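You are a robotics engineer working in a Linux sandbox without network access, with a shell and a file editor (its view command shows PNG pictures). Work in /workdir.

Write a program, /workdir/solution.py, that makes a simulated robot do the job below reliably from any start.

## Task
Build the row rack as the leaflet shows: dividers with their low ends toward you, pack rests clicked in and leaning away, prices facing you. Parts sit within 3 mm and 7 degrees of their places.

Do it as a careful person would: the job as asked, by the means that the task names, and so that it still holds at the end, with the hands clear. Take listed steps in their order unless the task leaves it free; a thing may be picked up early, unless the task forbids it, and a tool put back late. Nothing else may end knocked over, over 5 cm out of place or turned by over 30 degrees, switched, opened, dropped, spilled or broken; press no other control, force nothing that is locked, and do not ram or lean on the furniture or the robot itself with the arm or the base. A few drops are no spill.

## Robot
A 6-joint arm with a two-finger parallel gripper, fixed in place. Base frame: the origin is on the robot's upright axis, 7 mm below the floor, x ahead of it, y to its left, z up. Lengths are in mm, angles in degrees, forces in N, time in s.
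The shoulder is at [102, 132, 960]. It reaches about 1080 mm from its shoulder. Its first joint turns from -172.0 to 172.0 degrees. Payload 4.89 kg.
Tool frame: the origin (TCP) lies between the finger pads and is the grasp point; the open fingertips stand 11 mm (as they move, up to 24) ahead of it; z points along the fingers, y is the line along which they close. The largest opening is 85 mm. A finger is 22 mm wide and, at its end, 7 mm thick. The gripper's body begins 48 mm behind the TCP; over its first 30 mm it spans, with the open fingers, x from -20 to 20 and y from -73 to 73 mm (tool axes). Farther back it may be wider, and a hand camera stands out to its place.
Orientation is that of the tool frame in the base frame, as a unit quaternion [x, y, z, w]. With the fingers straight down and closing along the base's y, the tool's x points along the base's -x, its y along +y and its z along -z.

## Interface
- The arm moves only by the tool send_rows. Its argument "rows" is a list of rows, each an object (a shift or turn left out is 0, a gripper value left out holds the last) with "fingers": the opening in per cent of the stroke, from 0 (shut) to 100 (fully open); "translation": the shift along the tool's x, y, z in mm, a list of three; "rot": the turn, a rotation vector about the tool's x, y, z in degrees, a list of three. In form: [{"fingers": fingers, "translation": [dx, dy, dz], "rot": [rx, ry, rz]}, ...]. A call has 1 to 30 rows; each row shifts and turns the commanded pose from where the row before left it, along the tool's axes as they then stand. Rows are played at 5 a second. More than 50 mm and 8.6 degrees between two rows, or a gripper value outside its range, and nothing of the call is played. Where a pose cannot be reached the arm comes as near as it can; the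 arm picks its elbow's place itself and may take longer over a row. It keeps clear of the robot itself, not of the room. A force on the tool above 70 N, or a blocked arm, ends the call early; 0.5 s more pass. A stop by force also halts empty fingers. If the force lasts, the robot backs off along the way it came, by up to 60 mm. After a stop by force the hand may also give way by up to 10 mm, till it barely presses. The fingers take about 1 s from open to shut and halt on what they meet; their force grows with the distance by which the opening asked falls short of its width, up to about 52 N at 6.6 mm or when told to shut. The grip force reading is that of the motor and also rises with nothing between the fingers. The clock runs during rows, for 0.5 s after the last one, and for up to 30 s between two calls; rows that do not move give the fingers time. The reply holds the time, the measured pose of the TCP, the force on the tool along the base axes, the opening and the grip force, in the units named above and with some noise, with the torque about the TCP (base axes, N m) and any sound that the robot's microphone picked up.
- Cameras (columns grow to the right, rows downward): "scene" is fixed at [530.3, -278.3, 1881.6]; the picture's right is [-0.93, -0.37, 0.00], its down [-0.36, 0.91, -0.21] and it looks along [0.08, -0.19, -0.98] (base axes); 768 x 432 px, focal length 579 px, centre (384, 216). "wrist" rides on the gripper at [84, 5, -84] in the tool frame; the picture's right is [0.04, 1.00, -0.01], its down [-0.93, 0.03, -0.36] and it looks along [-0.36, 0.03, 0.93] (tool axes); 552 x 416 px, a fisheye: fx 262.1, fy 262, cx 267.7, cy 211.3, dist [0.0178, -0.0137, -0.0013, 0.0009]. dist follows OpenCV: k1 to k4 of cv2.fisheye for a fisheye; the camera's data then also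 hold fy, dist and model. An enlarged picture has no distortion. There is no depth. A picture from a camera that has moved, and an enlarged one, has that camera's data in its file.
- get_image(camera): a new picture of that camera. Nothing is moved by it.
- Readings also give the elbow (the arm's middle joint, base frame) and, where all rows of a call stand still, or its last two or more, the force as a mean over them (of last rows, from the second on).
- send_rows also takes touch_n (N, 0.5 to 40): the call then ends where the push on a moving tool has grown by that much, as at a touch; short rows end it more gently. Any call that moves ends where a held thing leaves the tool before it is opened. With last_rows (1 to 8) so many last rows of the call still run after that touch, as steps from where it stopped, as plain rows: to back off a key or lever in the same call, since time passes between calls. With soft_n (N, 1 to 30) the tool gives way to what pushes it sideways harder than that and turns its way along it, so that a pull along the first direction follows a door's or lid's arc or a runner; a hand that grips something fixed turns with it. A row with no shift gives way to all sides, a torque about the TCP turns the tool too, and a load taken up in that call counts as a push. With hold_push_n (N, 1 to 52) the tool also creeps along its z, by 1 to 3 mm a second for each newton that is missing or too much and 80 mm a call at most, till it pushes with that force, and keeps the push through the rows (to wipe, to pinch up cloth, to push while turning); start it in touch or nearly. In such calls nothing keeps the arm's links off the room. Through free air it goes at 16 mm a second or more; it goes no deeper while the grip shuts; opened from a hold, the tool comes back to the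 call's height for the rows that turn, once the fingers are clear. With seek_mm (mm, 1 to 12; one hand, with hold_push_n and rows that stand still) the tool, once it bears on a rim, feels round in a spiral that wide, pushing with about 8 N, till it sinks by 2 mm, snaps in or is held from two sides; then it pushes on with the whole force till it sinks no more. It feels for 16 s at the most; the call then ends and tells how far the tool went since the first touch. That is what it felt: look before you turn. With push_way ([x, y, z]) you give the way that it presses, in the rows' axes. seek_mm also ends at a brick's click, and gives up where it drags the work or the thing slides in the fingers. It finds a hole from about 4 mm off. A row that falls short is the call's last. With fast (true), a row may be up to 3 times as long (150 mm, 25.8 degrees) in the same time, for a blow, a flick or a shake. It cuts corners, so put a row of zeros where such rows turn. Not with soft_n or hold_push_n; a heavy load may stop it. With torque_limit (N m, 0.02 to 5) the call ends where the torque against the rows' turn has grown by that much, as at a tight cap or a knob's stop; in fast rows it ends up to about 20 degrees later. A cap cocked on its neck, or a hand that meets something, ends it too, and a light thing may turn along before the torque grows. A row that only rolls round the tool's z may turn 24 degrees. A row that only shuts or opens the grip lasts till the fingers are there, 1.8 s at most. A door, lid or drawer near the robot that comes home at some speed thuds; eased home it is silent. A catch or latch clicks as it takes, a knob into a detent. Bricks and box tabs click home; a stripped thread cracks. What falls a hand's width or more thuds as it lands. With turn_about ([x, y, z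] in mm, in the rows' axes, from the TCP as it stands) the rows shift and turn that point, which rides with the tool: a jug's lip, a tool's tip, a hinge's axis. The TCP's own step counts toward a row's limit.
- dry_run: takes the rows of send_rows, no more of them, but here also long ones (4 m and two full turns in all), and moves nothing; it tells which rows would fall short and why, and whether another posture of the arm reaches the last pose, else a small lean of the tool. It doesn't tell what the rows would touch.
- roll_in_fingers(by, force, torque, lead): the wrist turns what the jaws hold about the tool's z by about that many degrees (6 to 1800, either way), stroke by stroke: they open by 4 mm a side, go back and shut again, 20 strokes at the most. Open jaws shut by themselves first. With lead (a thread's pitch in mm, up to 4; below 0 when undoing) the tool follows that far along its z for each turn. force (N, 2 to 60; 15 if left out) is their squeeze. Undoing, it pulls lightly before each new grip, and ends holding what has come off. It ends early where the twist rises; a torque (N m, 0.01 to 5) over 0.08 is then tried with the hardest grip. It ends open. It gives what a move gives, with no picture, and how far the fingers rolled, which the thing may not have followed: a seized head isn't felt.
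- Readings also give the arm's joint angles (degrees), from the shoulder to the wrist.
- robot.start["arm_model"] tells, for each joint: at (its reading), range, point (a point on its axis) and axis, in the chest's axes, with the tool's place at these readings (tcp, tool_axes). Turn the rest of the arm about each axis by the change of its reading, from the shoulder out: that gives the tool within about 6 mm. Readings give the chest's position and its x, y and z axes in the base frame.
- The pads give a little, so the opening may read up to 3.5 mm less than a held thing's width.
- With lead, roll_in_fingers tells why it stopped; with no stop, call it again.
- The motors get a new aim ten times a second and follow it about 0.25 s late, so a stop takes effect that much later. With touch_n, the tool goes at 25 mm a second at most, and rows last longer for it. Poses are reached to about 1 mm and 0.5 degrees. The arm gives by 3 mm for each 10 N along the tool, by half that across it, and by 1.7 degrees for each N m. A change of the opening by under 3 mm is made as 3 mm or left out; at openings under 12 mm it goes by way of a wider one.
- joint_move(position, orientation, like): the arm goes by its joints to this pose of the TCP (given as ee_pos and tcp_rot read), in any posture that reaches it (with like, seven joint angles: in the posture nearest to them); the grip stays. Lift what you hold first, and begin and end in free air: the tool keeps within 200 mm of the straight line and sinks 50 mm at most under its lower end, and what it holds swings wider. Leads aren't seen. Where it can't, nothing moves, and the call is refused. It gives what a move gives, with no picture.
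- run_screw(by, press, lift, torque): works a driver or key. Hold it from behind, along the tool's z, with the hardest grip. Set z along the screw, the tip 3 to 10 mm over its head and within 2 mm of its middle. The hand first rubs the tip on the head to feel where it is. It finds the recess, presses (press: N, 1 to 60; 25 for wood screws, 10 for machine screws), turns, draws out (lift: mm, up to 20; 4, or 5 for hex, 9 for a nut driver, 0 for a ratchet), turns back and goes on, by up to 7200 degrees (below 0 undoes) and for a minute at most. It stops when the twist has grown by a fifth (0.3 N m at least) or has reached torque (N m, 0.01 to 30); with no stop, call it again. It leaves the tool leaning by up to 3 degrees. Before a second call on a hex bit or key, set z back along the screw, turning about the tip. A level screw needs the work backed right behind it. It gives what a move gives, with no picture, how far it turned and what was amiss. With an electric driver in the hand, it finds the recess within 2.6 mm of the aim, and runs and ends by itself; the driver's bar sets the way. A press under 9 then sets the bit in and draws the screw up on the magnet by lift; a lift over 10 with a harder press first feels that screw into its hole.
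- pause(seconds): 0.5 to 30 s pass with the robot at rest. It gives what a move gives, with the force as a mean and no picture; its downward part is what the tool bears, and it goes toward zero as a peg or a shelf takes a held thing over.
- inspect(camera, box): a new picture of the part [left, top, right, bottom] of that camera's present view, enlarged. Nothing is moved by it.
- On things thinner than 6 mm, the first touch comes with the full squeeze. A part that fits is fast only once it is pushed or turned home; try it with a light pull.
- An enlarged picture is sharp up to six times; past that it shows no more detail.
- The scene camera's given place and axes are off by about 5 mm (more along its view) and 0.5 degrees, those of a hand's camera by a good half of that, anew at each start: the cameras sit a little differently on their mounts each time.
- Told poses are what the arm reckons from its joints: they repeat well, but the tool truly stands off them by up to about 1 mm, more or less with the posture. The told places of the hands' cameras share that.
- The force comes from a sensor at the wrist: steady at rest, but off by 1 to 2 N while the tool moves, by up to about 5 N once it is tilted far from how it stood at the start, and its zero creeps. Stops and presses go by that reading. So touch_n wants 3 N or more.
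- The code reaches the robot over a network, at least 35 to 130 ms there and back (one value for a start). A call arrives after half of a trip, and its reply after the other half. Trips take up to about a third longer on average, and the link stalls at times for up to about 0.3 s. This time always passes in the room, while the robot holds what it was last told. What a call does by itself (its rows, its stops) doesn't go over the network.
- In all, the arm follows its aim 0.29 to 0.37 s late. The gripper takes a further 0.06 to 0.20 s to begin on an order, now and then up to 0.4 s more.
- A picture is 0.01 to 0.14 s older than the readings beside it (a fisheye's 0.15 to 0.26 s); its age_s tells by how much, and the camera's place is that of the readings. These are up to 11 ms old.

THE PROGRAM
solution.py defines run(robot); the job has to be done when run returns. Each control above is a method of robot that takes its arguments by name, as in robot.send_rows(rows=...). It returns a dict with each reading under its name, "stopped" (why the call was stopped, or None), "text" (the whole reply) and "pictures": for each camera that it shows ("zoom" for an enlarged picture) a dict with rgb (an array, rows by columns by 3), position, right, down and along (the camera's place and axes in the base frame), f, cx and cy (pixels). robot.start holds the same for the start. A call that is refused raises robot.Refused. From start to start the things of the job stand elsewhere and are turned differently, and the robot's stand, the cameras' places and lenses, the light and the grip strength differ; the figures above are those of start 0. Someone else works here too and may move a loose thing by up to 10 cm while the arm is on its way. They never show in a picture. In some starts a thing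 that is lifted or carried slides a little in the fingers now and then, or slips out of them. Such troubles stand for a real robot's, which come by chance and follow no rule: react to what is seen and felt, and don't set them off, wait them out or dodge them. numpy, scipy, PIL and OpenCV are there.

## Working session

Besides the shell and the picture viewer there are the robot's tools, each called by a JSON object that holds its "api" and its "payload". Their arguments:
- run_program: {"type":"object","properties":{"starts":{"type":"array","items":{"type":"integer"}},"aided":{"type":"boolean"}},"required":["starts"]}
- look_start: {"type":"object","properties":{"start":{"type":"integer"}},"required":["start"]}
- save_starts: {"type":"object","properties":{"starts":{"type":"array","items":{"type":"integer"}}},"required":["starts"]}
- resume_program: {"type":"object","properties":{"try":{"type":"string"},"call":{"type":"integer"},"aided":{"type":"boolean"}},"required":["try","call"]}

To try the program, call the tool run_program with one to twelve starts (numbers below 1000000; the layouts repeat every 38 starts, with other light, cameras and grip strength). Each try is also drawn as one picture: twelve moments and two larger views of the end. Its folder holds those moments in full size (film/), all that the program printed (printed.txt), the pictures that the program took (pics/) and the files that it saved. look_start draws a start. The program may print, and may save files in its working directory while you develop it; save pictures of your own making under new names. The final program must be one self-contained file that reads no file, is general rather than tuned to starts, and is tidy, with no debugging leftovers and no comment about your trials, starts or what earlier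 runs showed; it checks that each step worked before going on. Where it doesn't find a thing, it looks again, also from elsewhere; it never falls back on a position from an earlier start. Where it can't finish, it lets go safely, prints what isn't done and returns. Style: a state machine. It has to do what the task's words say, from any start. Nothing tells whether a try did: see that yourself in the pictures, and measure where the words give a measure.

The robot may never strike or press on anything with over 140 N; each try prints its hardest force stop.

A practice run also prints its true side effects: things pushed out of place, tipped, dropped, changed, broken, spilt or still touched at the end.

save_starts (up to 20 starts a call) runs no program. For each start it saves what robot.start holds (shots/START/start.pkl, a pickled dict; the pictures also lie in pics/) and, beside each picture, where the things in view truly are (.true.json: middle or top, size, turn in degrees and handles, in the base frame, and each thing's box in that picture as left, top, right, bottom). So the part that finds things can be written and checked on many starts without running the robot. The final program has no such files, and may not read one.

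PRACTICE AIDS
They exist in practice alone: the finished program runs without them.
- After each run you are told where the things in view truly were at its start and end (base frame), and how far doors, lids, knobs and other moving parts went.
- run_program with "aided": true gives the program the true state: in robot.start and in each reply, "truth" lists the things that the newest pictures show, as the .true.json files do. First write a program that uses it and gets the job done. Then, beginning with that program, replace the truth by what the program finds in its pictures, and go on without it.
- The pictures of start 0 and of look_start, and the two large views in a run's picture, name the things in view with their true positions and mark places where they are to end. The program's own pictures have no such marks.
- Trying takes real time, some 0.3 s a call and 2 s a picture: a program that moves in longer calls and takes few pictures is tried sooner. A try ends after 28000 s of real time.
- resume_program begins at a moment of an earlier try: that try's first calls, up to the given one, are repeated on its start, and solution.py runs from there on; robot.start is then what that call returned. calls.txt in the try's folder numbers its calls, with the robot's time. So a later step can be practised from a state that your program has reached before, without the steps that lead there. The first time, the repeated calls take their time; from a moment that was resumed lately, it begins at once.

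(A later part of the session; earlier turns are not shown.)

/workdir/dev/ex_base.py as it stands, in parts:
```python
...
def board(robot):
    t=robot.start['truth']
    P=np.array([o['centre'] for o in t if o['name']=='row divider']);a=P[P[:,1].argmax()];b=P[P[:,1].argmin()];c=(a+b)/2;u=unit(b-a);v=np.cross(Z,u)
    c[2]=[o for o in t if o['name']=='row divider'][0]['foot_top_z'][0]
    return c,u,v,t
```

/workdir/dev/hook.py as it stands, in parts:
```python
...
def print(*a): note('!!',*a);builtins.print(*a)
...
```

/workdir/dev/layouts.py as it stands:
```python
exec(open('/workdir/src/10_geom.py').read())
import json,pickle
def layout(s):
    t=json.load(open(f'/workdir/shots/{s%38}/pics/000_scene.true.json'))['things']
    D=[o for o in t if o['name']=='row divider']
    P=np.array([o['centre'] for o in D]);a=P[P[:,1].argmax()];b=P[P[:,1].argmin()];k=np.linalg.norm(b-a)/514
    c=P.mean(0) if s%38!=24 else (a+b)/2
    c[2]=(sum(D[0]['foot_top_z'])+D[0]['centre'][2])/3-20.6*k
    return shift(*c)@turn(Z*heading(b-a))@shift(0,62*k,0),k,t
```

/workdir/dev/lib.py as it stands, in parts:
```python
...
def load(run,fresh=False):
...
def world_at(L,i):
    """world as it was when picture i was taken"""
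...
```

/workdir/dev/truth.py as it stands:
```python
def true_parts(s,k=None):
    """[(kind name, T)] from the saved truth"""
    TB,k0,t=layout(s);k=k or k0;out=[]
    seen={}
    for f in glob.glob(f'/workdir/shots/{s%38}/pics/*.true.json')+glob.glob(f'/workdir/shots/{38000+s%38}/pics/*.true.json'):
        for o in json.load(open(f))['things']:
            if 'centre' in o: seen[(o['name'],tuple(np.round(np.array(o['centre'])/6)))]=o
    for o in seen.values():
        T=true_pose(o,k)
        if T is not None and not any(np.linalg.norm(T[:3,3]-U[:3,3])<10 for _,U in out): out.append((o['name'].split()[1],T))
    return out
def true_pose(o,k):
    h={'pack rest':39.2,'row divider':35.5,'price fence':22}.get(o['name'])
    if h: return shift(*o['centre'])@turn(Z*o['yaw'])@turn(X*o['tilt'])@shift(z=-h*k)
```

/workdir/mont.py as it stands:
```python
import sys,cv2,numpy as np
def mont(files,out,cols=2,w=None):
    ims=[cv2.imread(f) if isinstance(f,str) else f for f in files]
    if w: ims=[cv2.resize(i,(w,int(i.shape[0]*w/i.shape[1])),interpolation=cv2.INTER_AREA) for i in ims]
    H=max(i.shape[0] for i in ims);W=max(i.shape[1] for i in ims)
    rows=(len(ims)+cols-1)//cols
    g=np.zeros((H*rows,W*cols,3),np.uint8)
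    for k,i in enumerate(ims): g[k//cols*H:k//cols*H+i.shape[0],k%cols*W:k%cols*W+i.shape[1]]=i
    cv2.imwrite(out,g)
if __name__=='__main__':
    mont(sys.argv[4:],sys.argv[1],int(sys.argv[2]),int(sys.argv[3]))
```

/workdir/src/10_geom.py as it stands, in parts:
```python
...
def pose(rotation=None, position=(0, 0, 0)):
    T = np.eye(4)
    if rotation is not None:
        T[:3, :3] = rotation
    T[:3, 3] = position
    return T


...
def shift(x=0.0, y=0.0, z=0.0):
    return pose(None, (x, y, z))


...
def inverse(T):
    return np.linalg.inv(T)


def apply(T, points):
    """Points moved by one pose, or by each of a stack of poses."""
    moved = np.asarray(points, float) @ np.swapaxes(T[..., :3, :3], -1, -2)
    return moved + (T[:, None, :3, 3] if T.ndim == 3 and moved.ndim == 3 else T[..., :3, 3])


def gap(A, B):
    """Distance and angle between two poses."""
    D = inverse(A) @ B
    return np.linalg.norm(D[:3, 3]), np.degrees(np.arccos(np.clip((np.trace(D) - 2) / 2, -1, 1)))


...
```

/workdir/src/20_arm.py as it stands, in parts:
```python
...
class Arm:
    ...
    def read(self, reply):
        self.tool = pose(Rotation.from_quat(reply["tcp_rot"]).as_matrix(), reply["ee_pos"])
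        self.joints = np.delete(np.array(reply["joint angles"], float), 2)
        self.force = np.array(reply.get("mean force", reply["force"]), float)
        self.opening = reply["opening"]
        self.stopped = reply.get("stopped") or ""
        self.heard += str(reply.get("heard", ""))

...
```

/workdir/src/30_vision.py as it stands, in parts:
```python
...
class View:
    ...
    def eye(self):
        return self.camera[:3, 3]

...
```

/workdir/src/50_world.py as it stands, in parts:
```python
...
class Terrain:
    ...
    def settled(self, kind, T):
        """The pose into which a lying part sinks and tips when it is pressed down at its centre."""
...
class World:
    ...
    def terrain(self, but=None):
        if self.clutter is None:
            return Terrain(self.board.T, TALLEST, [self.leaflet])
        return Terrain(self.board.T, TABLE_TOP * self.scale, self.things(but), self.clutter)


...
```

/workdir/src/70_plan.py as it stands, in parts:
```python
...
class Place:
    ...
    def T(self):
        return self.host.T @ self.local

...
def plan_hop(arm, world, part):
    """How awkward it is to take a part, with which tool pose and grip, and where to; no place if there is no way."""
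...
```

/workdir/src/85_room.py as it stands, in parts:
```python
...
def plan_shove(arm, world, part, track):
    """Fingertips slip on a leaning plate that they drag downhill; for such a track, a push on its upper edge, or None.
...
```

```bash
cd /workdir && cat dev/leancase.py dev/lib.py dev/hook.py dev/fencetest.py dev/tr.sh; cat src/70_plan.py
```

```text
exec(open('/workdir/dev/lib.py').read())
L=load('042_start152002')
i=[j for j,e in enumerate(L['log']) if e['part']==7][0]
w,p=world_at(L,i);arm=L['arm'];L['view'](i)
B=inverse(w.board.T)
w.move(w.base,w.base.T@shift(y=float(os.environ.get('BACK',40))))
s=w.scale
for q in w.parts[8:]:
    if apply(B,q.middle)[0]<-60: q.T,p.T=p.T,q.T
# face down, top edge toward -y on the holder's rim
over=float(os.environ.get('OVER',3))
T=w.on_board(-112,-143.3+10.5+41.5-over,10)@turn(X*90)
ter=w.terrain(but=p)
for _ in range(4): T=ter.settled(p.kind,T)
p.T=T
print('part',six(B@T),apply(B@T,p.shape.middle))
print('hop',plan_hop(arm,w,p)[::2])
import pickle,json,os,sys,glob,time
sys.path.insert(0,'/workdir')
for _f in sorted(glob.glob('/workdir/src/*.py')): exec(compile(open(_f).read(),_f,'exec'))
exec(open('/workdir/dev/layouts.py').read().split('\n',1)[1])
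from mont import mont
np.set_printoptions(suppress=True,precision=2,linewidth=170)
class FakeRobot:
    def __init__(s,st): s.start=st
def start_of(s): return pickle.load(open(f'/workdir/shots/{s}/start.pkl','rb'))
def draw(view,things,others=(),gain=.8,text=''):
    im=np.ascontiguousarray((255*(view.rgb[:,:,::-1]/255)**gain).astype('u1'))
    for k,t in enumerate(things):
        if t.T is None: continue
        for p in outline_in(view,t.shape,t.T,[o for o in others if o is not t])[2]:
            cv2.circle(im,tuple((p*16).round().astype(int)),14,[(0,0,255),(0,255,0),(255,0,255),(255,255,0)][k%4],-1,cv2.LINE_AA,4)
    cv2.putText(im,text,(3,18),0,.65,(0,0,0),4);cv2.putText(im,text,(3,18),0,.65,(0,255,255),1)
    return im
def load(run,fresh=False):
    d=glob.glob(f'/workdir/runs/{run}*')[0];s=int(d.split('start')[1]);L=pickle.load(open(d+'/log.pkl','rb'))
    st=L.get('start') or start_of(s);arm=Arm(FakeRobot(st));eyes=Eyes(arm.robot,arm)
    if not fresh and 'mounts' in L:
        for k in eyes.mounts: eyes.mounts[k][:]=L['mounts'][k]
    def view(i):
        e=L['log'][i];p=dict(e['picture']);p['rgb']=cv2.imdecode(np.fromfile(d+'/pics.bin','u1',p['rgb'][1],offset=p['rgb'][0]) if isinstance(p['rgb'],tuple) else p['rgb'],1)
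        arm.tool,arm.opening,arm.joints=e['tool'],e['opening'],e['joints'];arm.aim=arm.tool
        v=eyes.view('scene' if np.linalg.norm(p['position']-e['tool'][:3,3])>200 else 'wrist',p);v.tag=e['tag'];v.index=i;return v
    L['view']=view;L['tagged']=lambda *t:[view(i) for i,e in enumerate(L['log']) if e['tag'] in t];L['eyes']=eyes;L['arm']=arm;L['s']=s
    if 'tints' in L and not fresh:
        for k in eyes.tints: eyes.tints[k][:]=L['tints'][k]
    elif 'base' in L and not fresh:
        white=apply(L['base'],grid(range(-140, 141, 7), range(-35, 51, 7), [0]))
        for tint in eyes.tints.values():
            rgb=np.vstack([v.colours(white[v.shows(white)]) for v in L['tagged']('survey')[1:] if v.tint is tint]);rgb = rgb[rgb.max(axis=1) <= max(245, np.percentile(rgb.max(axis=1), 30))]
            tint*=np.median(rgb/rgb.mean(axis=1,keepdims=True).clip(1),axis=0)
    return L
exec(open('/workdir/dev/truth.py').read())
def world_at(L,i):
    """world as it was when picture i was taken"""
    e=L['log'][i];w=World(e['world'][0],L['scale']);w.board.T=e['world'][1];w.leaflet=Thing(leaflet_shape(420,L['leaflet'][1]),L['leaflet'][0]);w.clutter=L['clutter']
    if 'behind' not in L: L['behind']=backdrops(w,[L['view'](j) for j in [j for j,q in enumerate(L['log']) if q['tag']=='stock'][:-4:3]])
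    w.parts=kit_parts(w,L['arm'],L['colours'],L['behind'])
    for p,T in zip(w.parts,e['world'][2]): p.T=T
    if len(e['world'])>3:
        w.clutter=e['world'][3]
        for p,h in zip(w.parts,e['world'][4]): p.home=None if h is None else p.homes[h]
    return w,(w.parts[e['part']] if e['part'] is not None else None)
def six(D): return np.r_[D[:3,3],rotvec_of(D)].round(1)


import pickle,time,builtins,traceback
np.set_printoptions(suppress=True,precision=2,linewidth=170)
PICS=open('pics.bin','wb');LOG=[];TAG=[''];B=[None];NOW=[0];TRACE=open('trace.txt','w');SNAP=[];T0=time.time()
def note(*a): builtins.print('%6.1f'%NOW[0],*a,file=TRACE,flush=True)
def print(*a): note('!!',*a);builtins.print(*a)
def six(D): return np.r_[D[:3,3],rotvec_of(D)].round(1)
def brd(T): return six(inverse(B[0].mover.world.board.T)@T)
_vi=View.__init__
def _logged(self,picture,mount,tint,arm):
    _vi(self,picture,mount,tint,arm);self.index=len(LOG)
    p=dict(picture);png=cv2.imencode('.png',np.asarray(picture['rgb']))[1];p['rgb']=(PICS.tell(),len(png));PICS.write(png.tobytes());PICS.flush();m=B[0].mover;w=m.world
    LOG.append(dict(tag=TAG[0],picture=p,tool=arm.tool,opening=arm.opening,joints=arm.joints,load=m.load and m.load.T,
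        world=w and (w.base.T,w.board.T,[q.T for q in w.parts],w.clutter,[q.homes.index(q.home) if q.home else None for q in w.parts]),part=w.parts.index(B[0].part) if w and B[0].part in w.parts else None))
View.__init__=_logged
def wrap(name,after):
    f=globals()[name]
    def g(*a,**k):
        pre=after(*a,**k);next(pre)
        r=f(*a,**k)
        try: pre.send(r)
        except StopIteration: pass
        except Exception: note('HOOK Error',traceback.format_exc())
        return r
    globals()[name]=g
def _w(name): return lambda f: wrap(name,f)
@_w('best_match')
def _(views,world,part,guesses):
    s,T,_=yield
    if TAG[0]!='stock' or 1: note('  match %.2f'%s,[v.index for v in views][:4],None if T is None else brd(T),'vs guess',None if T is None else six(inverse(guesses[0])@T))
@_w('turn_by_price')
def _(v,w,p):
    r=yield
    note('  price',p.price_seen)
@_w('read_leaflet')
def _(*a):
    r=yield
    B[0].colours=r;note('  hues',np.angle(r,deg=True))
LAST=[0]
@_w('support')
def _(*a,**k):
    r=yield
    LAST.append(r)
@_w('track_host')
def _(views,mover,host,*a):
    T=host.T;r=yield
    note('  host',r,[v.index for v in views],np.array(LAST[-3:]),six(inverse(T)@host.T))
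@_w('still_there')
def _(view,*a):
    r=yield
    note('  still',r,view.index,'%.2f'%LAST[-1])
@_w('fit_load')
def _(view,mover,*a):
    s,T,_=yield
    note('  load %.2f'%s,view.index,'in tool',np.r_[T[:3,3]-mover.load.T[:3,3],rotvec_of(T@inverse(mover.load.T))].round(1))
@_w('plan_drag')
def _(arm,world,part,c):
    t=time.time();r=yield
    note('  drag',None if r is None else (len(r),brd(r[0])[:3],brd(r[-1])[:3],six(r[-1]@inverse(r[0]))[5]),'%.1fs'%(time.time()-t))
@_w('plan_hop')
def _(arm,world,part):
    t=time.time();c,tool,g,pl=yield
    if pl: note('  plan %.0f grip'%c,g,'w %.0f cost %.0f tilt %.0f ->'%(part.kind.widths[g],part.kind.costs[g],angle_between(tool[:3,2],-Z)),'home' if pl in part.homes else 'stop',pl.local[:3,3].round(),'tilt %.0f'%angle_between((pl.T@part.kind.grips[g])[:3,2],-Z),'%.1fs'%(time.time()-t))
@_w('lower')
def _(mover,place):
    REF[0]=place.T@inverse(mover.load.T);r=yield
    note('  lower',r,six(inverse(place.T)@mover.arm.tool@mover.load.T))
@_w('take')
def _(mover,part,tool,grip):
    REF[0]=tool;r=yield
    note('  took',six(mover.load.T@part.kind.grips[grip]))
@_w('click_in')
def _(*a):
    r=yield
    note('  click',r)
REF=[None];CALLS=[0]
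class Spy:
    def __init__(s,r): s.r=r;s.start=r.start;s.Refused=r.Refused
    def __getattr__(s,n):
        def f(**k):
            if n=='send_rows': k=tamper(k)
            r=getattr(s.r,n)(**k);NOW[0]=r.get('t',NOW[0]);CALLS[0]+=1
            if n=='send_rows' and (REF[0] is not None or (TAG[0] in('drag','slide','shove') and len(k)>1) or r.get('stopped') or r.get('heard')):
                d=(np.array(r['ee_pos'])-REF[0][:3,3])@B[0].world.board.T[:3,:3] if REF[0] is not None else ''
                note('     #%d'%CALLS[0],len(k['rows']),{a:b for a,b in k.items() if a not in('rows','push_way')} or '',np.round(d,1) if len(d) else '','F',np.round(r.get('mean force',r['force']),1),'o',r['opening'],(r.get('stopped') or '')[:42],r.get('heard') or '')
            if n=='dry_run' and 'fall short' in r['text']: note('     dry',r['text'][:200].replace('\n',' '))
            return r
        return f
def tamper(k): return k
_travel=Mover.travel
def _t(self,*a,**k): REF[0]=None;return _travel(self,*a,**k)
Mover.travel=_t
for _s in State:
    _n=_s.name.lower()
    if hasattr(Builder,_n):
        def _m(self,f=getattr(Builder,_n),n=_n):
            TAG[0]=n;note(n.upper(),self.world.parts.index(self.part) if self.part else '','real %.0f'%(time.time()-T0));r=f(self)
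            if n=='judge' and self.hop and self.hop.place and self.part.T is not None and gap(self.hop.place.T,self.part.T)[0]<30: note('  off place',six(inverse(self.hop.place.T)@self.part.T))
            return r
        setattr(Builder,_n,_m)
def run(robot):
    b=B[0]=Builder(Spy(robot))
    try: b.run()
    except Exception: note(traceback.format_exc());raise
    finally:
        w=b.mover.world;out=dict(log=LOG,start=robot.start,mounts=b.eyes.mounts,tints=b.eyes.tints,colours=getattr(b,'colours',None))
        if w: out.update(base=w.base.T,board=w.board.T,scale=w.scale,clutter=w.clutter,leaflet=(w.leaflet.T,w.leaflet.shape.scale))
        import resource;note('peak MB',resource.getrusage(0).ru_maxrss//1024,'cpu',time.process_time())
        pickle.dump(out,open('log.pkl','wb'))

_ts=take_stock
def take_stock(views,world,raised):
    _ts(views,world,raised)
    for i,p in enumerate(world.parts[:7]):
        if not plain(): p.tries=99
RNG=[None];DROPPED=collections.Counter()
_follow=Arm.follow
def _f(self,poses,opening=None,settle=2,**o):
    b=B[0]
    if RNG[0] is None: RNG[0]=np.random.default_rng(int(np.sum(b.eyes.lenses['scene']['rgb'])))
    if TAG[0]=='put' and settle==3 and b.mover.load and DROPPED[id(b.part)]<1 and not plain():
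        DROPPED[id(b.part)]+=1;r=RNG[0]
        at=brd(self.tool@b.mover.load.T);y=r.choice([-118,-112,-105,-98,-90,-165,-172,-180,-190])*b.world.scale
        self.nudge(10*Z);self.nudge((y-at[1])*b.world.board.T[:3,1])
        self.line(turn_about(r.choice([-14,14])*b.world.board.T[:3,0],self.aim[:3,3])@self.aim)
        self.grip(self.opening+30);note('DROP at',brd(self.tool@b.mover.load.T));self.nudge(40*Z)
        raise Dropped('dropped on purpose')
    return _follow(self,poses,opening,settle,**o)
Arm.follow=_f
def plain(): return np.allclose(B[0].eyes.lenses['scene']['position'],[386.1, -299.6, 1811.1],atol=.3)
# tr.sh run from to [all] : trace between two robot times
awk -v a=$2 -v b=$3 '$1>=a && $1<=b' /workdir/runs/$1*/trace.txt | grep -vE "^ *[0-9.]+ [A-Z]+ [0-9]* real" | (if [ -z "$4" ]; then grep -vE '#|host|still|off place'; else cat; fi) | sed -E 's/np.float64//g; s/array//g; s/vs guess.*//; s/ +/ /g; s/stopped in row/st/' | cut -c1-130


# --------------------------------------------------------------------------- planning how a part gets home
# A part that can't be set in with the grip that lifts it is put down on the way and taken anew: one hop each time.

HOVER = 40.0      # how far off a grip or a place the hand stops to look
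HOP_COST = 70.0
LEANS = (0, -7, 7, -14, 14)   # a loose plate squares itself up to fingers that lean this much

Hop = collections.namedtuple("Hop", "cost tool grip place", defaults=(np.inf, None, None, None))


class Place:
    """A pose for a part on the base or the board, sunk some depth into a hole."""

    def __init__(self, host, at, orientation, depth):
        scale = host.shape.scale
        self.host, self.local, self.depth = host, shift(*scale * np.array(at)) @ orientation, scale * depth

    @property
    def T(self):
        return self.host.T @ self.local

    @property
    def up(self):
        return self.host.T[:3, 2]


def kit_parts(world, arm, colours, behind):
    """The parts, with the places where each may sit, in the order of the leaflet's steps."""
    def homes(holes, yaw):
        return [Place(world.base, (*at, -SLOT_DEPTH), turn(Z * yaw), SLOT_DEPTH) for at in holes]

    rest, divider, fence = (kind(world.scale, arm) for kind in (rest_kind, divider_kind, fence_kind))
    sockets, slots, fronts = homes(SOCKETS, 0), homes(DIVIDER_SLOTS, 90), homes(FENCE_SLOTS, 0)
    return [*(Part(rest, blackness, sockets) for _ in sockets), *(Part(divider, greyness, slots) for _ in slots),
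            *(Part(fence, hue_likeness(colour, *behind), [home]) for colour, home in zip(colours, fronts))]


def stopovers(world, kind):
    """Groups of places to put a part down on its way; from each group it can go on to an earlier one."""
    board, flips = world.board, [np.eye(4), turn(Z * 180)]
    if kind.name == "pack rest":
        groups = [[Place(board, (*at, HOLDER_TOP - SLOT_DEPTH), flip, SLOT_DEPTH)
                   for at in REST_HOLDERS for flip in flips],
                  [Place(world.base, (*at, -SLOT_DEPTH), flips[1], SLOT_DEPTH) for at in SOCKETS]]
    else:
        slots = [(at, flip @ turn(Z * 90)) for at in DIVIDER_HOLDERS for flip in flips]
        slots += [(at, flip) for at in FENCE_HOLDERS for flip in flips if kind.name == "fence"]
        half = kind.shape.corners[:, 0].max()
        ends = [shift(-7, 0, half) @ turn(-Y * 90)] if kind.name == "divider" else [
            shift(-side * kind.shape.middle[2], 0, half) @ turn(Y * side * 90) for side in (-1, 1)]
        groups = [[Place(board, (*at, HOLDER_FLOOR), along @ stance, 12.3) for at, along in slots for stance in stances]
                  for stances in ([np.eye(4)], ends)]
    spots = sorted(grid(range(-150, 251, 100), (-240, -300), [TABLE_TOP]).tolist(), key=lambda at: abs(at[0] - 100))
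    on_table = [(at, kind.lying) for at in spots] + [(at, [np.eye(4)]) for at in spots if kind.name == "pack rest"]
    return groups + [[Place(board, at, turn(Z * yaw) @ stance, 0) for yaw in range(0, 360, 30) for stance in stances]
                     for at, stances in on_table]


def way_out(tools):
    """The direction nearest to straight up in which open fingers leave a part."""
    closing = tools[..., :3, 1]
    return unit(Z - closing * closing[..., 2:])


def leaned(angle):
    """Leans the hand toward one of its fingers, about their tips."""
    return shift(z=17 - 0.3 * abs(angle)) @ turn(X * angle) @ shift(z=-17)


def grip_costs(arm, terrain, kind, T, wanted, lean=0):
    """How awkward each of the wanted grips is on a part at pose T; infinite where the hand can't get there."""
    costs = np.full(len(kind.grips), np.inf)
    tools = T @ kind.grips @ leaned(lean)
    wanted = wanted & (tools[:, 2, 2] < 0.05) & (np.abs(tools[:, 2, 1]) < np.where(kind.by_edges, 0.14, 0.8))
    for width in np.unique(kind.widths[wanted]):
        chosen = np.flatnonzero(wanted & (kind.widths == width))
        hand, cost = arm.hand(width, width + CLEARANCE), np.zeros(len(costs))
        for distance in (0, HOVER / 2, HOVER + 20):
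            poses = tools[chosen]
            poses[:, :3, 3] += distance * way_out(poses)
            q, spare = arm.kinematics.solve(poses)
            good = (spare > 0) & terrain.clears_links(arm.kinematics.spheres(q))
            chosen, poses, spare = chosen[good], poses[good], spare[good]
            room = terrain.room(poses, hand)
            own = arm.hand(width + CLEARANCE).shape.distance(apply(inverse(poses) @ T, kind.probes))
            cost[chosen] = np.maximum(cost[chosen], 50 * ramp(room, 9, 0) ** 2 + 30 * ramp(spare, 6, 0))
            chosen = chosen[(room >= 0) & (own.min(axis=1, initial=9) > 1)]
        costs[chosen] = cost[chosen] + 0.15 * angle_between(tools[chosen, :3, 2], -Z)
    costs += 600 * np.abs(tools[:, 2, 1]) * kind.by_edges
    for off in (inverse(bad) @ tools for bad in arm.bad_poses):
        costs += 40 * ramp(np.linalg.norm(off[:, :3, 3], axis=1) + 0.5 * angle_between(off[:, :3, 2], Z), 30, 0)
    return costs


def vacant(terrain, shape, place):
    """Whether nothing but its host is where a part would be at a place."""
    points = apply(place.T, shape.points)
    proud = apply(place.local, shape.points)[:, 2]
    proud = proud - proud.min() - place.depth
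    return terrain.above(points[proud > -0.5], 2 if place.depth else len(MARGINS) - 1).min() > -2.5


def free_homes(arm, world, terrain, part):
    """A part's empty homes, the nearest first; but the socket that most grips reach is kept for the last pack rest."""
    kind = part.kind
    others = [apply(other.T, other.kind.bulk) for other in world.things(part) if other in world.parts]
    homes = [home for home in part.homes
             if all(kind.shape.distance(apply(inverse(home.T), points)).min() > 1 for points in others)]
    if kind.name == "pack rest":
        return sorted(homes, key=lambda home: np.isfinite(grip_costs(arm, terrain, kind, home.T, True)).sum())
    return sorted(homes, key=lambda home: gap(home.T, arm.tool if part.T is None else part.T)[0])


def ways_home(arm, world, part, takes):
    """For each grip, what its cheapest way home costs and where that leads first; takes tells which grips matter."""
    kind, terrain = part.kind, world.terrain(but=part)
    onward, targets = np.full(len(takes), np.inf), np.full(len(takes), None)
    for stage, group in enumerate([free_homes(arm, world, terrain, part), *stopovers(world, kind)]):
        if np.min(takes + onward) < (min(stage, 3) + 0.3) * 1.3 * HOP_COST:
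            break
        known = onward.copy()
        for rank, place in enumerate(group):
            if stage == 0 or vacant(terrain, kind.shape, place):
                wanted = np.isfinite(takes) | np.isfinite(known) | (place.depth > 0)
                here = grip_costs(arm, terrain, kind, place.T, wanted)
                here = here + kind.costs + (HOP_COST + np.min(here + known) if stage else 20 * rank)
                targets[here < onward], onward = place, np.minimum(here, onward)
    return onward, targets


def plan_hop(arm, world, part):
    """How awkward it is to take a part, with which tool pose and grip, and where to; no place if there is no way."""
    kind, terrain = part.kind, world.terrain(but=part)
    by_faces = kind.widths < 2 * PLATE
    takes = np.array([grip_costs(arm, terrain, kind, part.T, by_faces | (lean == 0), lean) + 8 * abs(lean)
                      for lean in LEANS])
    if np.isinf(takes).all():
        return Hop()
    onward, targets = ways_home(arm, world, part, takes.min(axis=0))
    lean, grip = np.unravel_index(np.argmin(takes + onward), takes.shape)
    if np.isinf(takes[lean, grip] + onward[grip]):
        return Hop()
    return Hop(takes[lean, grip], part.T @ kind.grips[grip] @ leaned(LEANS[lean]), grip, targets[grip])
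```

```bash
cd /workdir && cat src/40_kit.py | head -130; grep -nE "SHOVE|DRAG|  drag|match|DROP|!!" runs/052_start228004/trace.txt | sed -E 's/np.float64//g; s/array//g; s/vs guess.*//; s/ +/ /g' | cut -c1-140 | sed -n 20,70p
```

```text
# --------------------------------------------------------------------------- the kit
# Sizes at scale 1. The base's and the board's frames lie at the middle of the base's top as the kit is laid out:
# x to the right, y away from the builder. A part's frame lies at the middle of its foot, with z up when it is fitted.

PITCH = 101.15
PLATE = 3.9
SLOT_DEPTH = 10.0
MAT_TOP, TABLE_TOP, HOLDER_TOP, HOLDER_FLOOR = -17.0, -26.0, -4.8, -14.3
DIVIDER_SLOTS = [((i - 1.5) * PITCH, 3.25) for i in range(4)]
FENCE_SLOTS = [((i - 1) * PITCH, -51.75) for i in range(3)]
SOCKETS = [((i - 1) * PITCH, 18.5) for i in range(3)]
REST_HOLDERS = [(233.7, -152.5), (233.7, 62.0), (-233.7, 62.0)]
DIVIDER_HOLDERS = [(side * 233.7 + step, -61.9) for side in (-1, 1) for step in (-23.85, 23.85)]
FENCE_HOLDERS = [((i - 1) * 119.2, -143.3) for i in range(3)]
TABLE = (-470.0, -420.0), (700.0, 270.0)
LEAFLET_FOOT, LEAFLET_SLOPE, LEAFLET_SIZE = (0.0, 135.0, -20.0), 60.0, (420.0, 305.0)
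DRAWN_FENCES = [[(x + 32.2 * i, 69 - 8 * i, 0) for x in (-173.5, -39.5)] for i in range(3)]   # in its last drawings


def base_shape(scale):
    holes = [(DIVIDER_SLOTS, 4.4, 95.7), (FENCE_SLOTS, 88.6, 4.4), (SOCKETS, 19.4, 13.5)]
    return Shape([block(0, 0, 324.4, 126.2, (MAT_TOP, 0))],
                 [rim(*at, length, width, 0) for places, length, width in holes for at in places], 3.0, scale)


def board_shape(scale):
    solids = [block(0, -33.5, 591, 295.6, (TABLE_TOP, MAT_TOP)), block(*FENCE_HOLDERS[1], 352.4, 21, (MAT_TOP, -2.2))]
    solids += [block(side * 233.7, -61.9, 76.3, 114.1, (MAT_TOP, -1.1)) for side in (-1, 1)]
    solids += [block(*at, 42, 34.2, (MAT_TOP, HOLDER_TOP)) for at in REST_HOLDERS]
    return Shape(solids, [rim(*at, 19.6, 13.8, HOLDER_TOP) for at in REST_HOLDERS], 4.0, scale)


def leaflet_shape(width, scale, backing=40.0):
    return Shape([block(0, LEAFLET_SIZE[1] / 2, width, LEAFLET_SIZE[1], (-backing, 0))], (), 6.0, scale)


def plate_shape(corners, scale):
    return Shape([[(x, y, z) for x, z in rounded(corners) for y in (-PLATE / 2, PLATE / 2)]], (), 2.5, scale)


def brightness(rgb):
    return ramp(rgb.min(axis=-1), 60, 170)


def anything(rgb):
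    return np.full(rgb.shape[:-1], UNSEEN)


def chroma(rgb):
    """Colour without brightness, as a complex number: the angle is the hue, the size the saturation."""
    return rgb @ np.exp(2j * np.pi * np.arange(3) / 3) / (rgb.max(axis=-1) + 12)


def median_chroma(tones):
    return complex(np.median(np.real(tones)), np.median(np.imag(tones))) if len(tones) else 1e-9


def paperiness(rgb):
    return ramp(rgb.min(axis=-1), 40, 80) * ramp(np.abs(chroma(rgb)), 0.16, 0.08)


def greyness(rgb):
    """Grey, but neither glaring white like the base nor greenish like the board."""
    colour = chroma(rgb)
    green = np.real(colour / np.exp(2.4j))
    return ramp(rgb.min(axis=-1), 240, 200) * ramp(np.abs(colour), 0.3, 0.15) * ramp(green, 0.09, 0.045)


def blackness(rgb):
    return ramp(rgb.max(axis=-1), 150, 50) * greyness(rgb)


def unlike(seen, colour):
    """How clearly chromas differ from a colour, in hue or in saturation."""
    return ramp(np.hypot(np.angle(seen / colour, deg=True) / 4, np.log(np.abs(seen / colour) + 1e-9) / 0.2), 1, 2)


def hue_likeness(colour, wood, table):
    """Of a colour's hue, but not coloured like the holders' wood, and better not like the table."""
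    def likeness(rgb):
        seen = chroma(rgb)
        apart = unlike(seen, wood) * (0.6 + 0.4 * unlike(seen, table))
        return apart * ramp(np.abs(np.angle(seen / colour, deg=True)), 48, 18) * ramp(np.abs(seen), 0.15, 0.35)

    return likeness


class Kind:
    """A kind of part: its shape, the ways it lies on a flat top, and the ways to grip it."""

    def __init__(self, name, shape, arm):
        self.name, self.shape, self.arm = name, shape, arm
        self.probes = np.vstack([shape.corners, shape.points[::6]])
        box = zip(shape.corners.min(axis=0), shape.corners.max(axis=0))
        lattice = grid(*(np.linspace(low, high, int((high - low) / 4.5) + 2) for low, high in box))
        self.bulk = np.vstack([shape.corners, lattice[shape.distance(lattice) < 0.1]])
        self.centre = self.bulk.mean(axis=0)
        self.grips = np.zeros((0, 4, 4))   # tool poses in the part's frame
        self.widths, self.costs, self.by_edges = np.zeros(0), np.zeros(0), np.zeros(0, bool)
        self.lying = []
        self.look_alikes = [np.eye(4)]   # turned like this, the part looks much the same

    def lies_on(self, *sides):
        """Notes the poses in which the part lies on those faces of its hull that look most nearly to the sides."""
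        faces = ConvexHull(self.shape.corners).equations
        for side in sides:
            down = faces[np.argmax(faces[:, :3] @ side), :3]
            T = inverse(frame(unit(np.cross(down, Z if abs(down[2]) < 0.9 else Y)), -down, self.shape.middle))
            self.lying.append(shift(z=-apply(T, self.shape.corners)[:, 2].min()) @ T)

    def lies(self, T):
        """Whether a part at pose T lies rather than stands."""
        return max((T @ inverse(lying))[2, 2] for lying in self.lying) > 0.8

    def add_grips(self, closing, width, way, anchors, depths, swing, cost=0.0, by_edges=False):
        """Adds grips that come in along a way, or swung off it, and reach some depth past an anchor point."""
        scale = self.shape.scale
        hand, pad = self.arm.hand(scale * width + CLEARANCE), grid(range(-10, 11, 2), [0], range(-30, 0))
        found = []
        for anchor, depth, angle, side in itertools.product(anchors, depths, range(-swing, swing + 1, 8), (-1, 1)):
            z, tilt = apply(turn(closing * angle), unit(way)), np.radians(abs(angle))
            tip = scale * np.array(anchor) + z * (scale * depth - PAD / 2 * np.sin(tilt)) / np.cos(tilt)
            if by_edges:   # only the foremost corners of the pads touch the part
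                tip = scale * np.array(anchor) + way * depth + np.cross(closing, z) * np.sign(angle) * PAD / 2
            at_tip = frame(np.cross(side * closing, z), z, tip)
            grip = at_tip @ shift(z=-tip_ahead(scale * width))
            area = 2 * np.sum(self.shape.distance(apply(at_tip, pad)) < 0)
            if (by_edges or area >= 100) and hand.shape.distance(apply(inverse(grip), self.probes)).min() > 2:
50: 212.8 match 0.48 [63, 64, 65] [ 1.4 -127.3 -16.1 -2.2 -1.3 -2.7] 
52: 237.7 match 0.97 [66, 69, 72] [ 0.3 -132.4 -14.9 -91.5 0.1 0.4] 
53: 237.7 match 0.97 [66, 69, 72] [ 0.3 -132.4 -14.9 -0.1 -128.7 -125.4] 
54: 237.7 match 0.96 [66, 69, 72] [ 0.2 -88.6 -16.1 88.4 0.3 -0. ] 
55: 237.7 match 0.49 [66, 69, 72] [ 2.4 -145.1 1. -91.2 -0.6 -0.7] 
56: 237.7 match 0.96 [66, 69, 72] [ 0.2 -88.6 -16.1 0.5 -125.5 129. ] 
57: 237.7 match 0.25 [66, 69, 72] [ 2.5 -137.6 -2.4 -0.3 115.1 137. ] 
58: 237.7 match 0.24 [66, 69, 72] [ 1.6 -95.3 -1.9 -4.6 -122.2 124.8] 
59: 237.7 match 0.53 [66, 69, 72] [ 2.5 -101.5 0.3 90.3 -0.4 0.6] 
60: 237.7 match 0.00 [66, 69, 72] [ 99.9 59.4 -11.5 -83.1 57. -74.6] 
61: 237.7 match 0.00 [66, 69, 72] [ 6.8 29.9 -5.7 2.4 -120.9 -101.2] 
62: 237.7 match 0.00 [66, 69, 72] [-162.6 63.4 5.7 -81.1 60.8 -78.2] 
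63: 269.7 match 0.93 [75, 76, 77] [ 0.6 -132.1 -15.3 -91.2 0.3 0.6] 
74: 306.1 match 0.96 [81, 82, 83] [ 1. -89.4 -15.3 0.6 -127. 127.3] 
78: 306.1 drag (7, ([ 1. , -111.6, 11.5]), ([ 1. , -81.6, 11.5]), (-0.0)) 49.4s
79: 306.1 DRAG 7 real 994
84: 337.8 match 0.96 [84, 85, 86] [ 1.7 -59. -16. 0.3 -126. 128.3] 
119: 397.4 match 0.90 [89, 90, 91] [ 19.4 -143.5 29.6 -126.7 1. 127. ] 
141: 439.9 match 0.94 [94, 95, 96] [-99.5 -13.9 -11.1 1. -0. -0.3] 
148: 449.7 match 0.93 [97, 98, 99] [ 119.7 -142.6 -14.3 -0.1 0. -0. ] 
160: 473.6 DROP at [ 120.1 -200.9 15.4 0. -22. -178.6]
161: 475.2 !! PUT: dropped on purpose
164: 482.3 match 0.49 [101, 102, 103] [ 116.3 -153.4 -7.9 5.5 5.6 1.5] 
166: 508.2 match 0.90 [104, 107, 110] [ 116.5 -201.2 -14.3 3.2 -127.4 -123.4] 
167: 508.2 match 0.90 [104, 107, 110] [ 114. -157.5 -15.7 88.1 2.8 2.3] 
168: 508.2 match 0.90 [104, 107, 110] [ 114. -157.5 -15.7 -4. 123.7 -127.8] 
169: 508.2 match 0.90 [104, 107, 110] [ 116.5 -201.2 -14.3 -91.8 -2.3 2.9] 
170: 508.2 match 0.89 [104, 107, 110] [ 114. -157.5 -15.6 88.2 2.9 2.2] 
171: 508.2 match 0.90 [104, 107, 110] [ 113.9 -157.5 -15.7 -3.8 123.6 -127.9] 
172: 508.2 match 0.90 [104, 107, 110] [ 116.7 -201.2 -14.3 2.9 -127. -123.5] 
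173: 508.2 match 0.91 [104, 107, 110] [ 116.2 -201.2 -14.2 -91.9 -2.6 2.4] 
174: 508.2 match 0.90 [104, 107, 110] [ 116.4 -201.2 -14. -92.3 -2.5 2.7] 
175: 508.2 match 0.02 [104, 107, 110] [ -50.2 -27.2 28.9 -47.8 -123.1 -33. ] 
176: 508.2 match 0.00 [104, 107, 110] [ 69.9 -23.6 -16.6 26. -125.4 -76.5] 
177: 546.0 match 0.92 [113, 114, 115] [ 116.6 -201.3 -15.1 -91.8 -2.4 2.6] 
181: 546.0 drag (3, ([ 115.4, -179.2, 11.5]), ([ 115.4, -189.1, 13.8]), (0.0)) 91.9s
182: 546.0 DRAG 8 real 1440
187: 583.2 match 0.92 [116, 117, 118] [ 116.5 -210.2 -24.5 3.2 -105.7 -143. ] 
191: 583.2 drag (8, ([ 115.3, -189. , 13.9]), ([ 115.3, -224. , 2.5]), (0.0)) 72.3s
192: 583.2 DRAG 8 real 1545
197: 620.8 match 0.37 [119, 120, 121] [ 117.8 -248.2 -17.2 5.2 -131.8 -121.9] 
199: 647.1 match 0.89 [122, 125, 128] [ 115.6 -213.5 -21.3 -80.6 -2.5 1.9] 
200: 647.1 match 0.89 [122, 125, 128] [ 115.6 -213.5 -21.3 3.7 -115.2 -135.9] 
201: 647.1 match 0.90 [122, 125, 128] [ 113.2 -170.4 -14.2 99.5 2.2 2.8] 
202: 647.1 match 0.90 [122, 125, 128] [ 113.2 -170.4 -14.2 -3. 135.5 -114.7] 
203: 647.1 match 0.89 [122, 125, 128] [ 115.6 -213.5 -21.3 3.7 -115.3 -135.9] 
204: 647.1 match 0.63 [122, 125, 128] [ 122.5 -212.4 -25.8 -74. -2.3 2. ] 
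205: 647.1 match 0.88 [122, 125, 128] [ 113. -170.3 -14.2 -1.7 135.7 -114.1] 
206: 647.1 match 0.88 [122, 125, 128] [ 113. -170.3 -14.2 99.9 1.3 3. ] 
207: 647.1 match 0.91 [122, 125, 128] [ 115.7 -213. -25.3 -74. -2. 2.6] 
208: 647.1 match 0.63 [122, 125, 128] [ 122.6 -212.4 -25.9 3.1 -106.9 -142.1] 
```

```bash
cd /workdir && cat >> dev/lib.py <<'EOF'
def state_at(L,i):
    L['behind']=[1+0j,1+0j];w,p=world_at(L,i);e=L['log'][i];arm=L['arm']
    arm.tool,arm.opening,arm.joints=e['tool'],e['opening'],e['joints'];arm.aim=arm.tool
    return w,p,arm
def at6(w,v): return w.board.T@pose(Rotation.from_rotvec(np.radians(v[3:])).as_matrix(),v[:3])
EOF
grep -nE "SHOVE|  drag|  plan|DROP|!!" runs/052_start228004/trace.txt | sed -E 's/np.float64//g; s/array//g; s/vs guess.*//; s/ +/ /g' | cut -c1-140 | sed -n 1,50p
cat > /tmp/t1.py <<'EOF'
exec(open('/workdir/dev/lib.py').read())
L=load('052_start228004')
w,p,arm=state_at(L,116)
p.T=at6(w,[116.5,-210.2,-24.5,3.2,-105.7,-143.])
ter=w.terrain(but=p)
ly=ter.settled(p.kind,p.T);print(gap(ly,p.T));p.T=ly
B=inverse(w.board.T)
print(apply(B@p.T,p.shape.corners).min(0),apply(B@p.T,p.shape.corners).max(0),w.scale)
print('origin',apply(B,arm.kinematics.origin))
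t=time.time();h=plan_hop(arm,w,p);print(h.cost,time.time()-t)
track=np.array([np.eye(4),shift(*-20*w.board.T[:3,1])])
print(plan_shove(arm,w,p,track))
EOF
python /tmp/t1.py
```

```text
38: 181.9 plan 0 grip 12 w 4 cost 0 tilt 1 -> home [-101. -52. -10.] tilt 0 2.8s
46: 203.7 DROP at [ 0.9 -92.8 14.3 -0.1 -23.1 178.4]
47: 205.4 !! PUT: dropped on purpose
78: 306.1 drag (7, ([ 1. , -111.6, 11.5]), ([ 1. , -81.6, 11.5]), (-0.0)) 49.4s
88: 337.8 plan 6 grip 405 w 44 cost 80 tilt 32 -> stop [ 22. -143. 29.] tilt 58 4.5s
124: 397.4 plan 6 grip 0 w 4 cost 0 tilt 42 -> home [-101. -52. -10.] tilt 48 2.9s
152: 449.7 plan 0 grip 12 w 4 cost 0 tilt 0 -> home [ 0. -52. -10.] tilt 0 3.7s
160: 473.6 DROP at [ 120.1 -200.9 15.4 0. -22. -178.6]
161: 475.2 !! PUT: dropped on purpose
181: 546.0 drag (3, ([ 115.4, -179.2, 11.5]), ([ 115.4, -189.1, 13.8]), (0.0)) 91.9s
191: 583.2 drag (8, ([ 115.3, -189. , 13.9]), ([ 115.3, -224. , 2.5]), (0.0)) 72.3s
214: 684.9 drag (9, ([ 115. , -192.4, 12.5]), ([ 115. , -232.5, 2.5]), (0.0)) 101.6s
237: 793.6 drag (11, ([ 114.5, -194.1, 12.5]), ([ 114.5, -219.1, 2.5]), (-30.0)) 60.8s
260: 898.8 drag (13, ([ 114.9, -194.5, 12.5]), ([ 114.9, -224.5, 2.5]), (36.0)) 48.0s
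270: 948.6 drag (12, ([ 114.7, -195.3, 12. ]), ([ 139.7, -225.3, 2.4]), (0.0)) 78.3s
293:1065.4 drag (7, ([ 129.3, -193.6, 12.5]), ([ 129.3, -223.6, 2.5]), (0.0)) 23.6s
316:1164.3 drag (13, ([ 129.3, -193.7, 12.5]), ([ 129.3, -253.7, 2.4]), (0.0)) 65.6s
339:1280.2 drag (11, ([ 129.1, -195.8, 11.4]), ([ 129.2, -245.8, 2.4]), (0.0)) 39.8s
362:1385.6 drag (13, ([ 130. , -197.7, 11.4]), ([ 160. , -227.7, 2.4]), (0.0)) 29.3s
385:1504.3 drag (7, ([ 149.4, -195.9, 11.4]), ([ 149.4, -226. , 2.5]), (0.0)) 9.8s
408:1602.7 drag (13, ([ 149.1, -195.6, 11.5]), ([ 149.1, -255.6, 2.4]), (0.0)) 25.0s
431:1715.5 drag (13, ([ 149.4, -198.2, 11.2]), ([ 179.4, -228.2, 2.4]), (0.0)) 22.1s
454:1830.4 drag (13, ([ 169.5, -196.8, 11.5]), ([ 169.5, -256.8, 2.4]), (0.0)) 24.9s
477:1944.7 drag (11, ([ 169.5, -197.4, 11.4]), ([ 169.5, -222.4, 2.5]), (30.0)) 18.6s
487:1987.4 drag (11, ([ 169.7, -197.6, 11.4]), ([ 169.7, -222.6, 2.5]), (-30.0)) 21.0s
510:2095.7 drag (13, ([ 169.3, -197.2, 11.5]), ([ 199.3, -227.2, 2.4]), (0.0)) 24.6s
533:2213.7 drag (13, ([ 188.8, -196. , 11.5]), ([ 188.8, -256. , 2.4]), (0.0)) 19.9s
556:2320.8 drag (12, ([ 189.2, -197.9, 11.4]), ([ 189.3, -222.9, 2.5]), (-36.0)) 20.7s
579:2434.3 drag (13, ([ 189.4, -198.4, 11.2]), ([ 219.4, -228.4, 2.4]), (0.0)) 19.4s
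602:2548.3 drag (11, ([ 209.4, -197. , 11.5]), ([ 209.4, -222. , 2.5]), (30.0)) 15.3s
612:2589.8 drag (12, ([ 209.6, -197.2, 11.5]), ([ 214.6, -222.2, 2.5]), (-30.0)) 16.8s
635:2697.2 drag (13, ([ 209.6, -197.4, 11.4]), ([ 209.6, -257.5, 2.4]), (0.0)) 24.4s
658:2809.0 drag (13, ([ 210. , -198.7, 11. ]), ([ 240. , -228.7, 2.4]), (0.0)) 17.0s
681:2919.5 drag (14, ([ 230. , -196.8, 11.5]), ([ 240. , -221.8, 2.5]), (-36.0)) 17.8s
705:3035.9 drag (13, ([ 229.8, -197. , 11.5]), ([ 239.8, -222. , 2.5]), (30.0)) 14.7s
715:3079.7 drag (13, ([ 230.8, -197.7, 11.4]), ([ 230.8, -257.7, 2.4]), (0.0)) 18.2s
738:3188.9 drag (13, ([ 231. , -198.2, 11.2]), ([ 261.1, -228.2, 2.4]), (0.0)) 17.2s
748:3238.2 plan 0 grip 12 w 4 cost 0 tilt 0 -> home [101. -52. -10.] tilt 0 1.3s
756:3262.3 DROP at [-117.8 -85.7 15. 0.5 22.2 -178.5]
757:3263.9 !! PUT: dropped on purpose
776:3332.9 drag (5, ([-116.5, -105.4, 11.5]), ([-116.5, -85.4, 11.5]), (0.0)) 8.2s
786:3367.7 plan 39 grip 407 w 44 cost 80 tilt 24 -> stop [ -97. -143. 29.] tilt 66 3.3s
814:3417.3 plan 6 grip 0 w 4 cost 0 tilt 42 -> home [101. -52. -10.] tilt 48 0.7s
846:3475.6 !! Not fitted: pack rest, pack rest, pack rest, divider, divider, divider, divider, fence
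(np.float64(0.47459073106948807), np.float64(0.3861511630314128))
[  71.17 -213.01  -25.88] [ 159.83 -165.83   -9.37] 0.9955467570679712
origin [ 211.39 -627.41  185.78]
inf 0.053811073303222656
None
```

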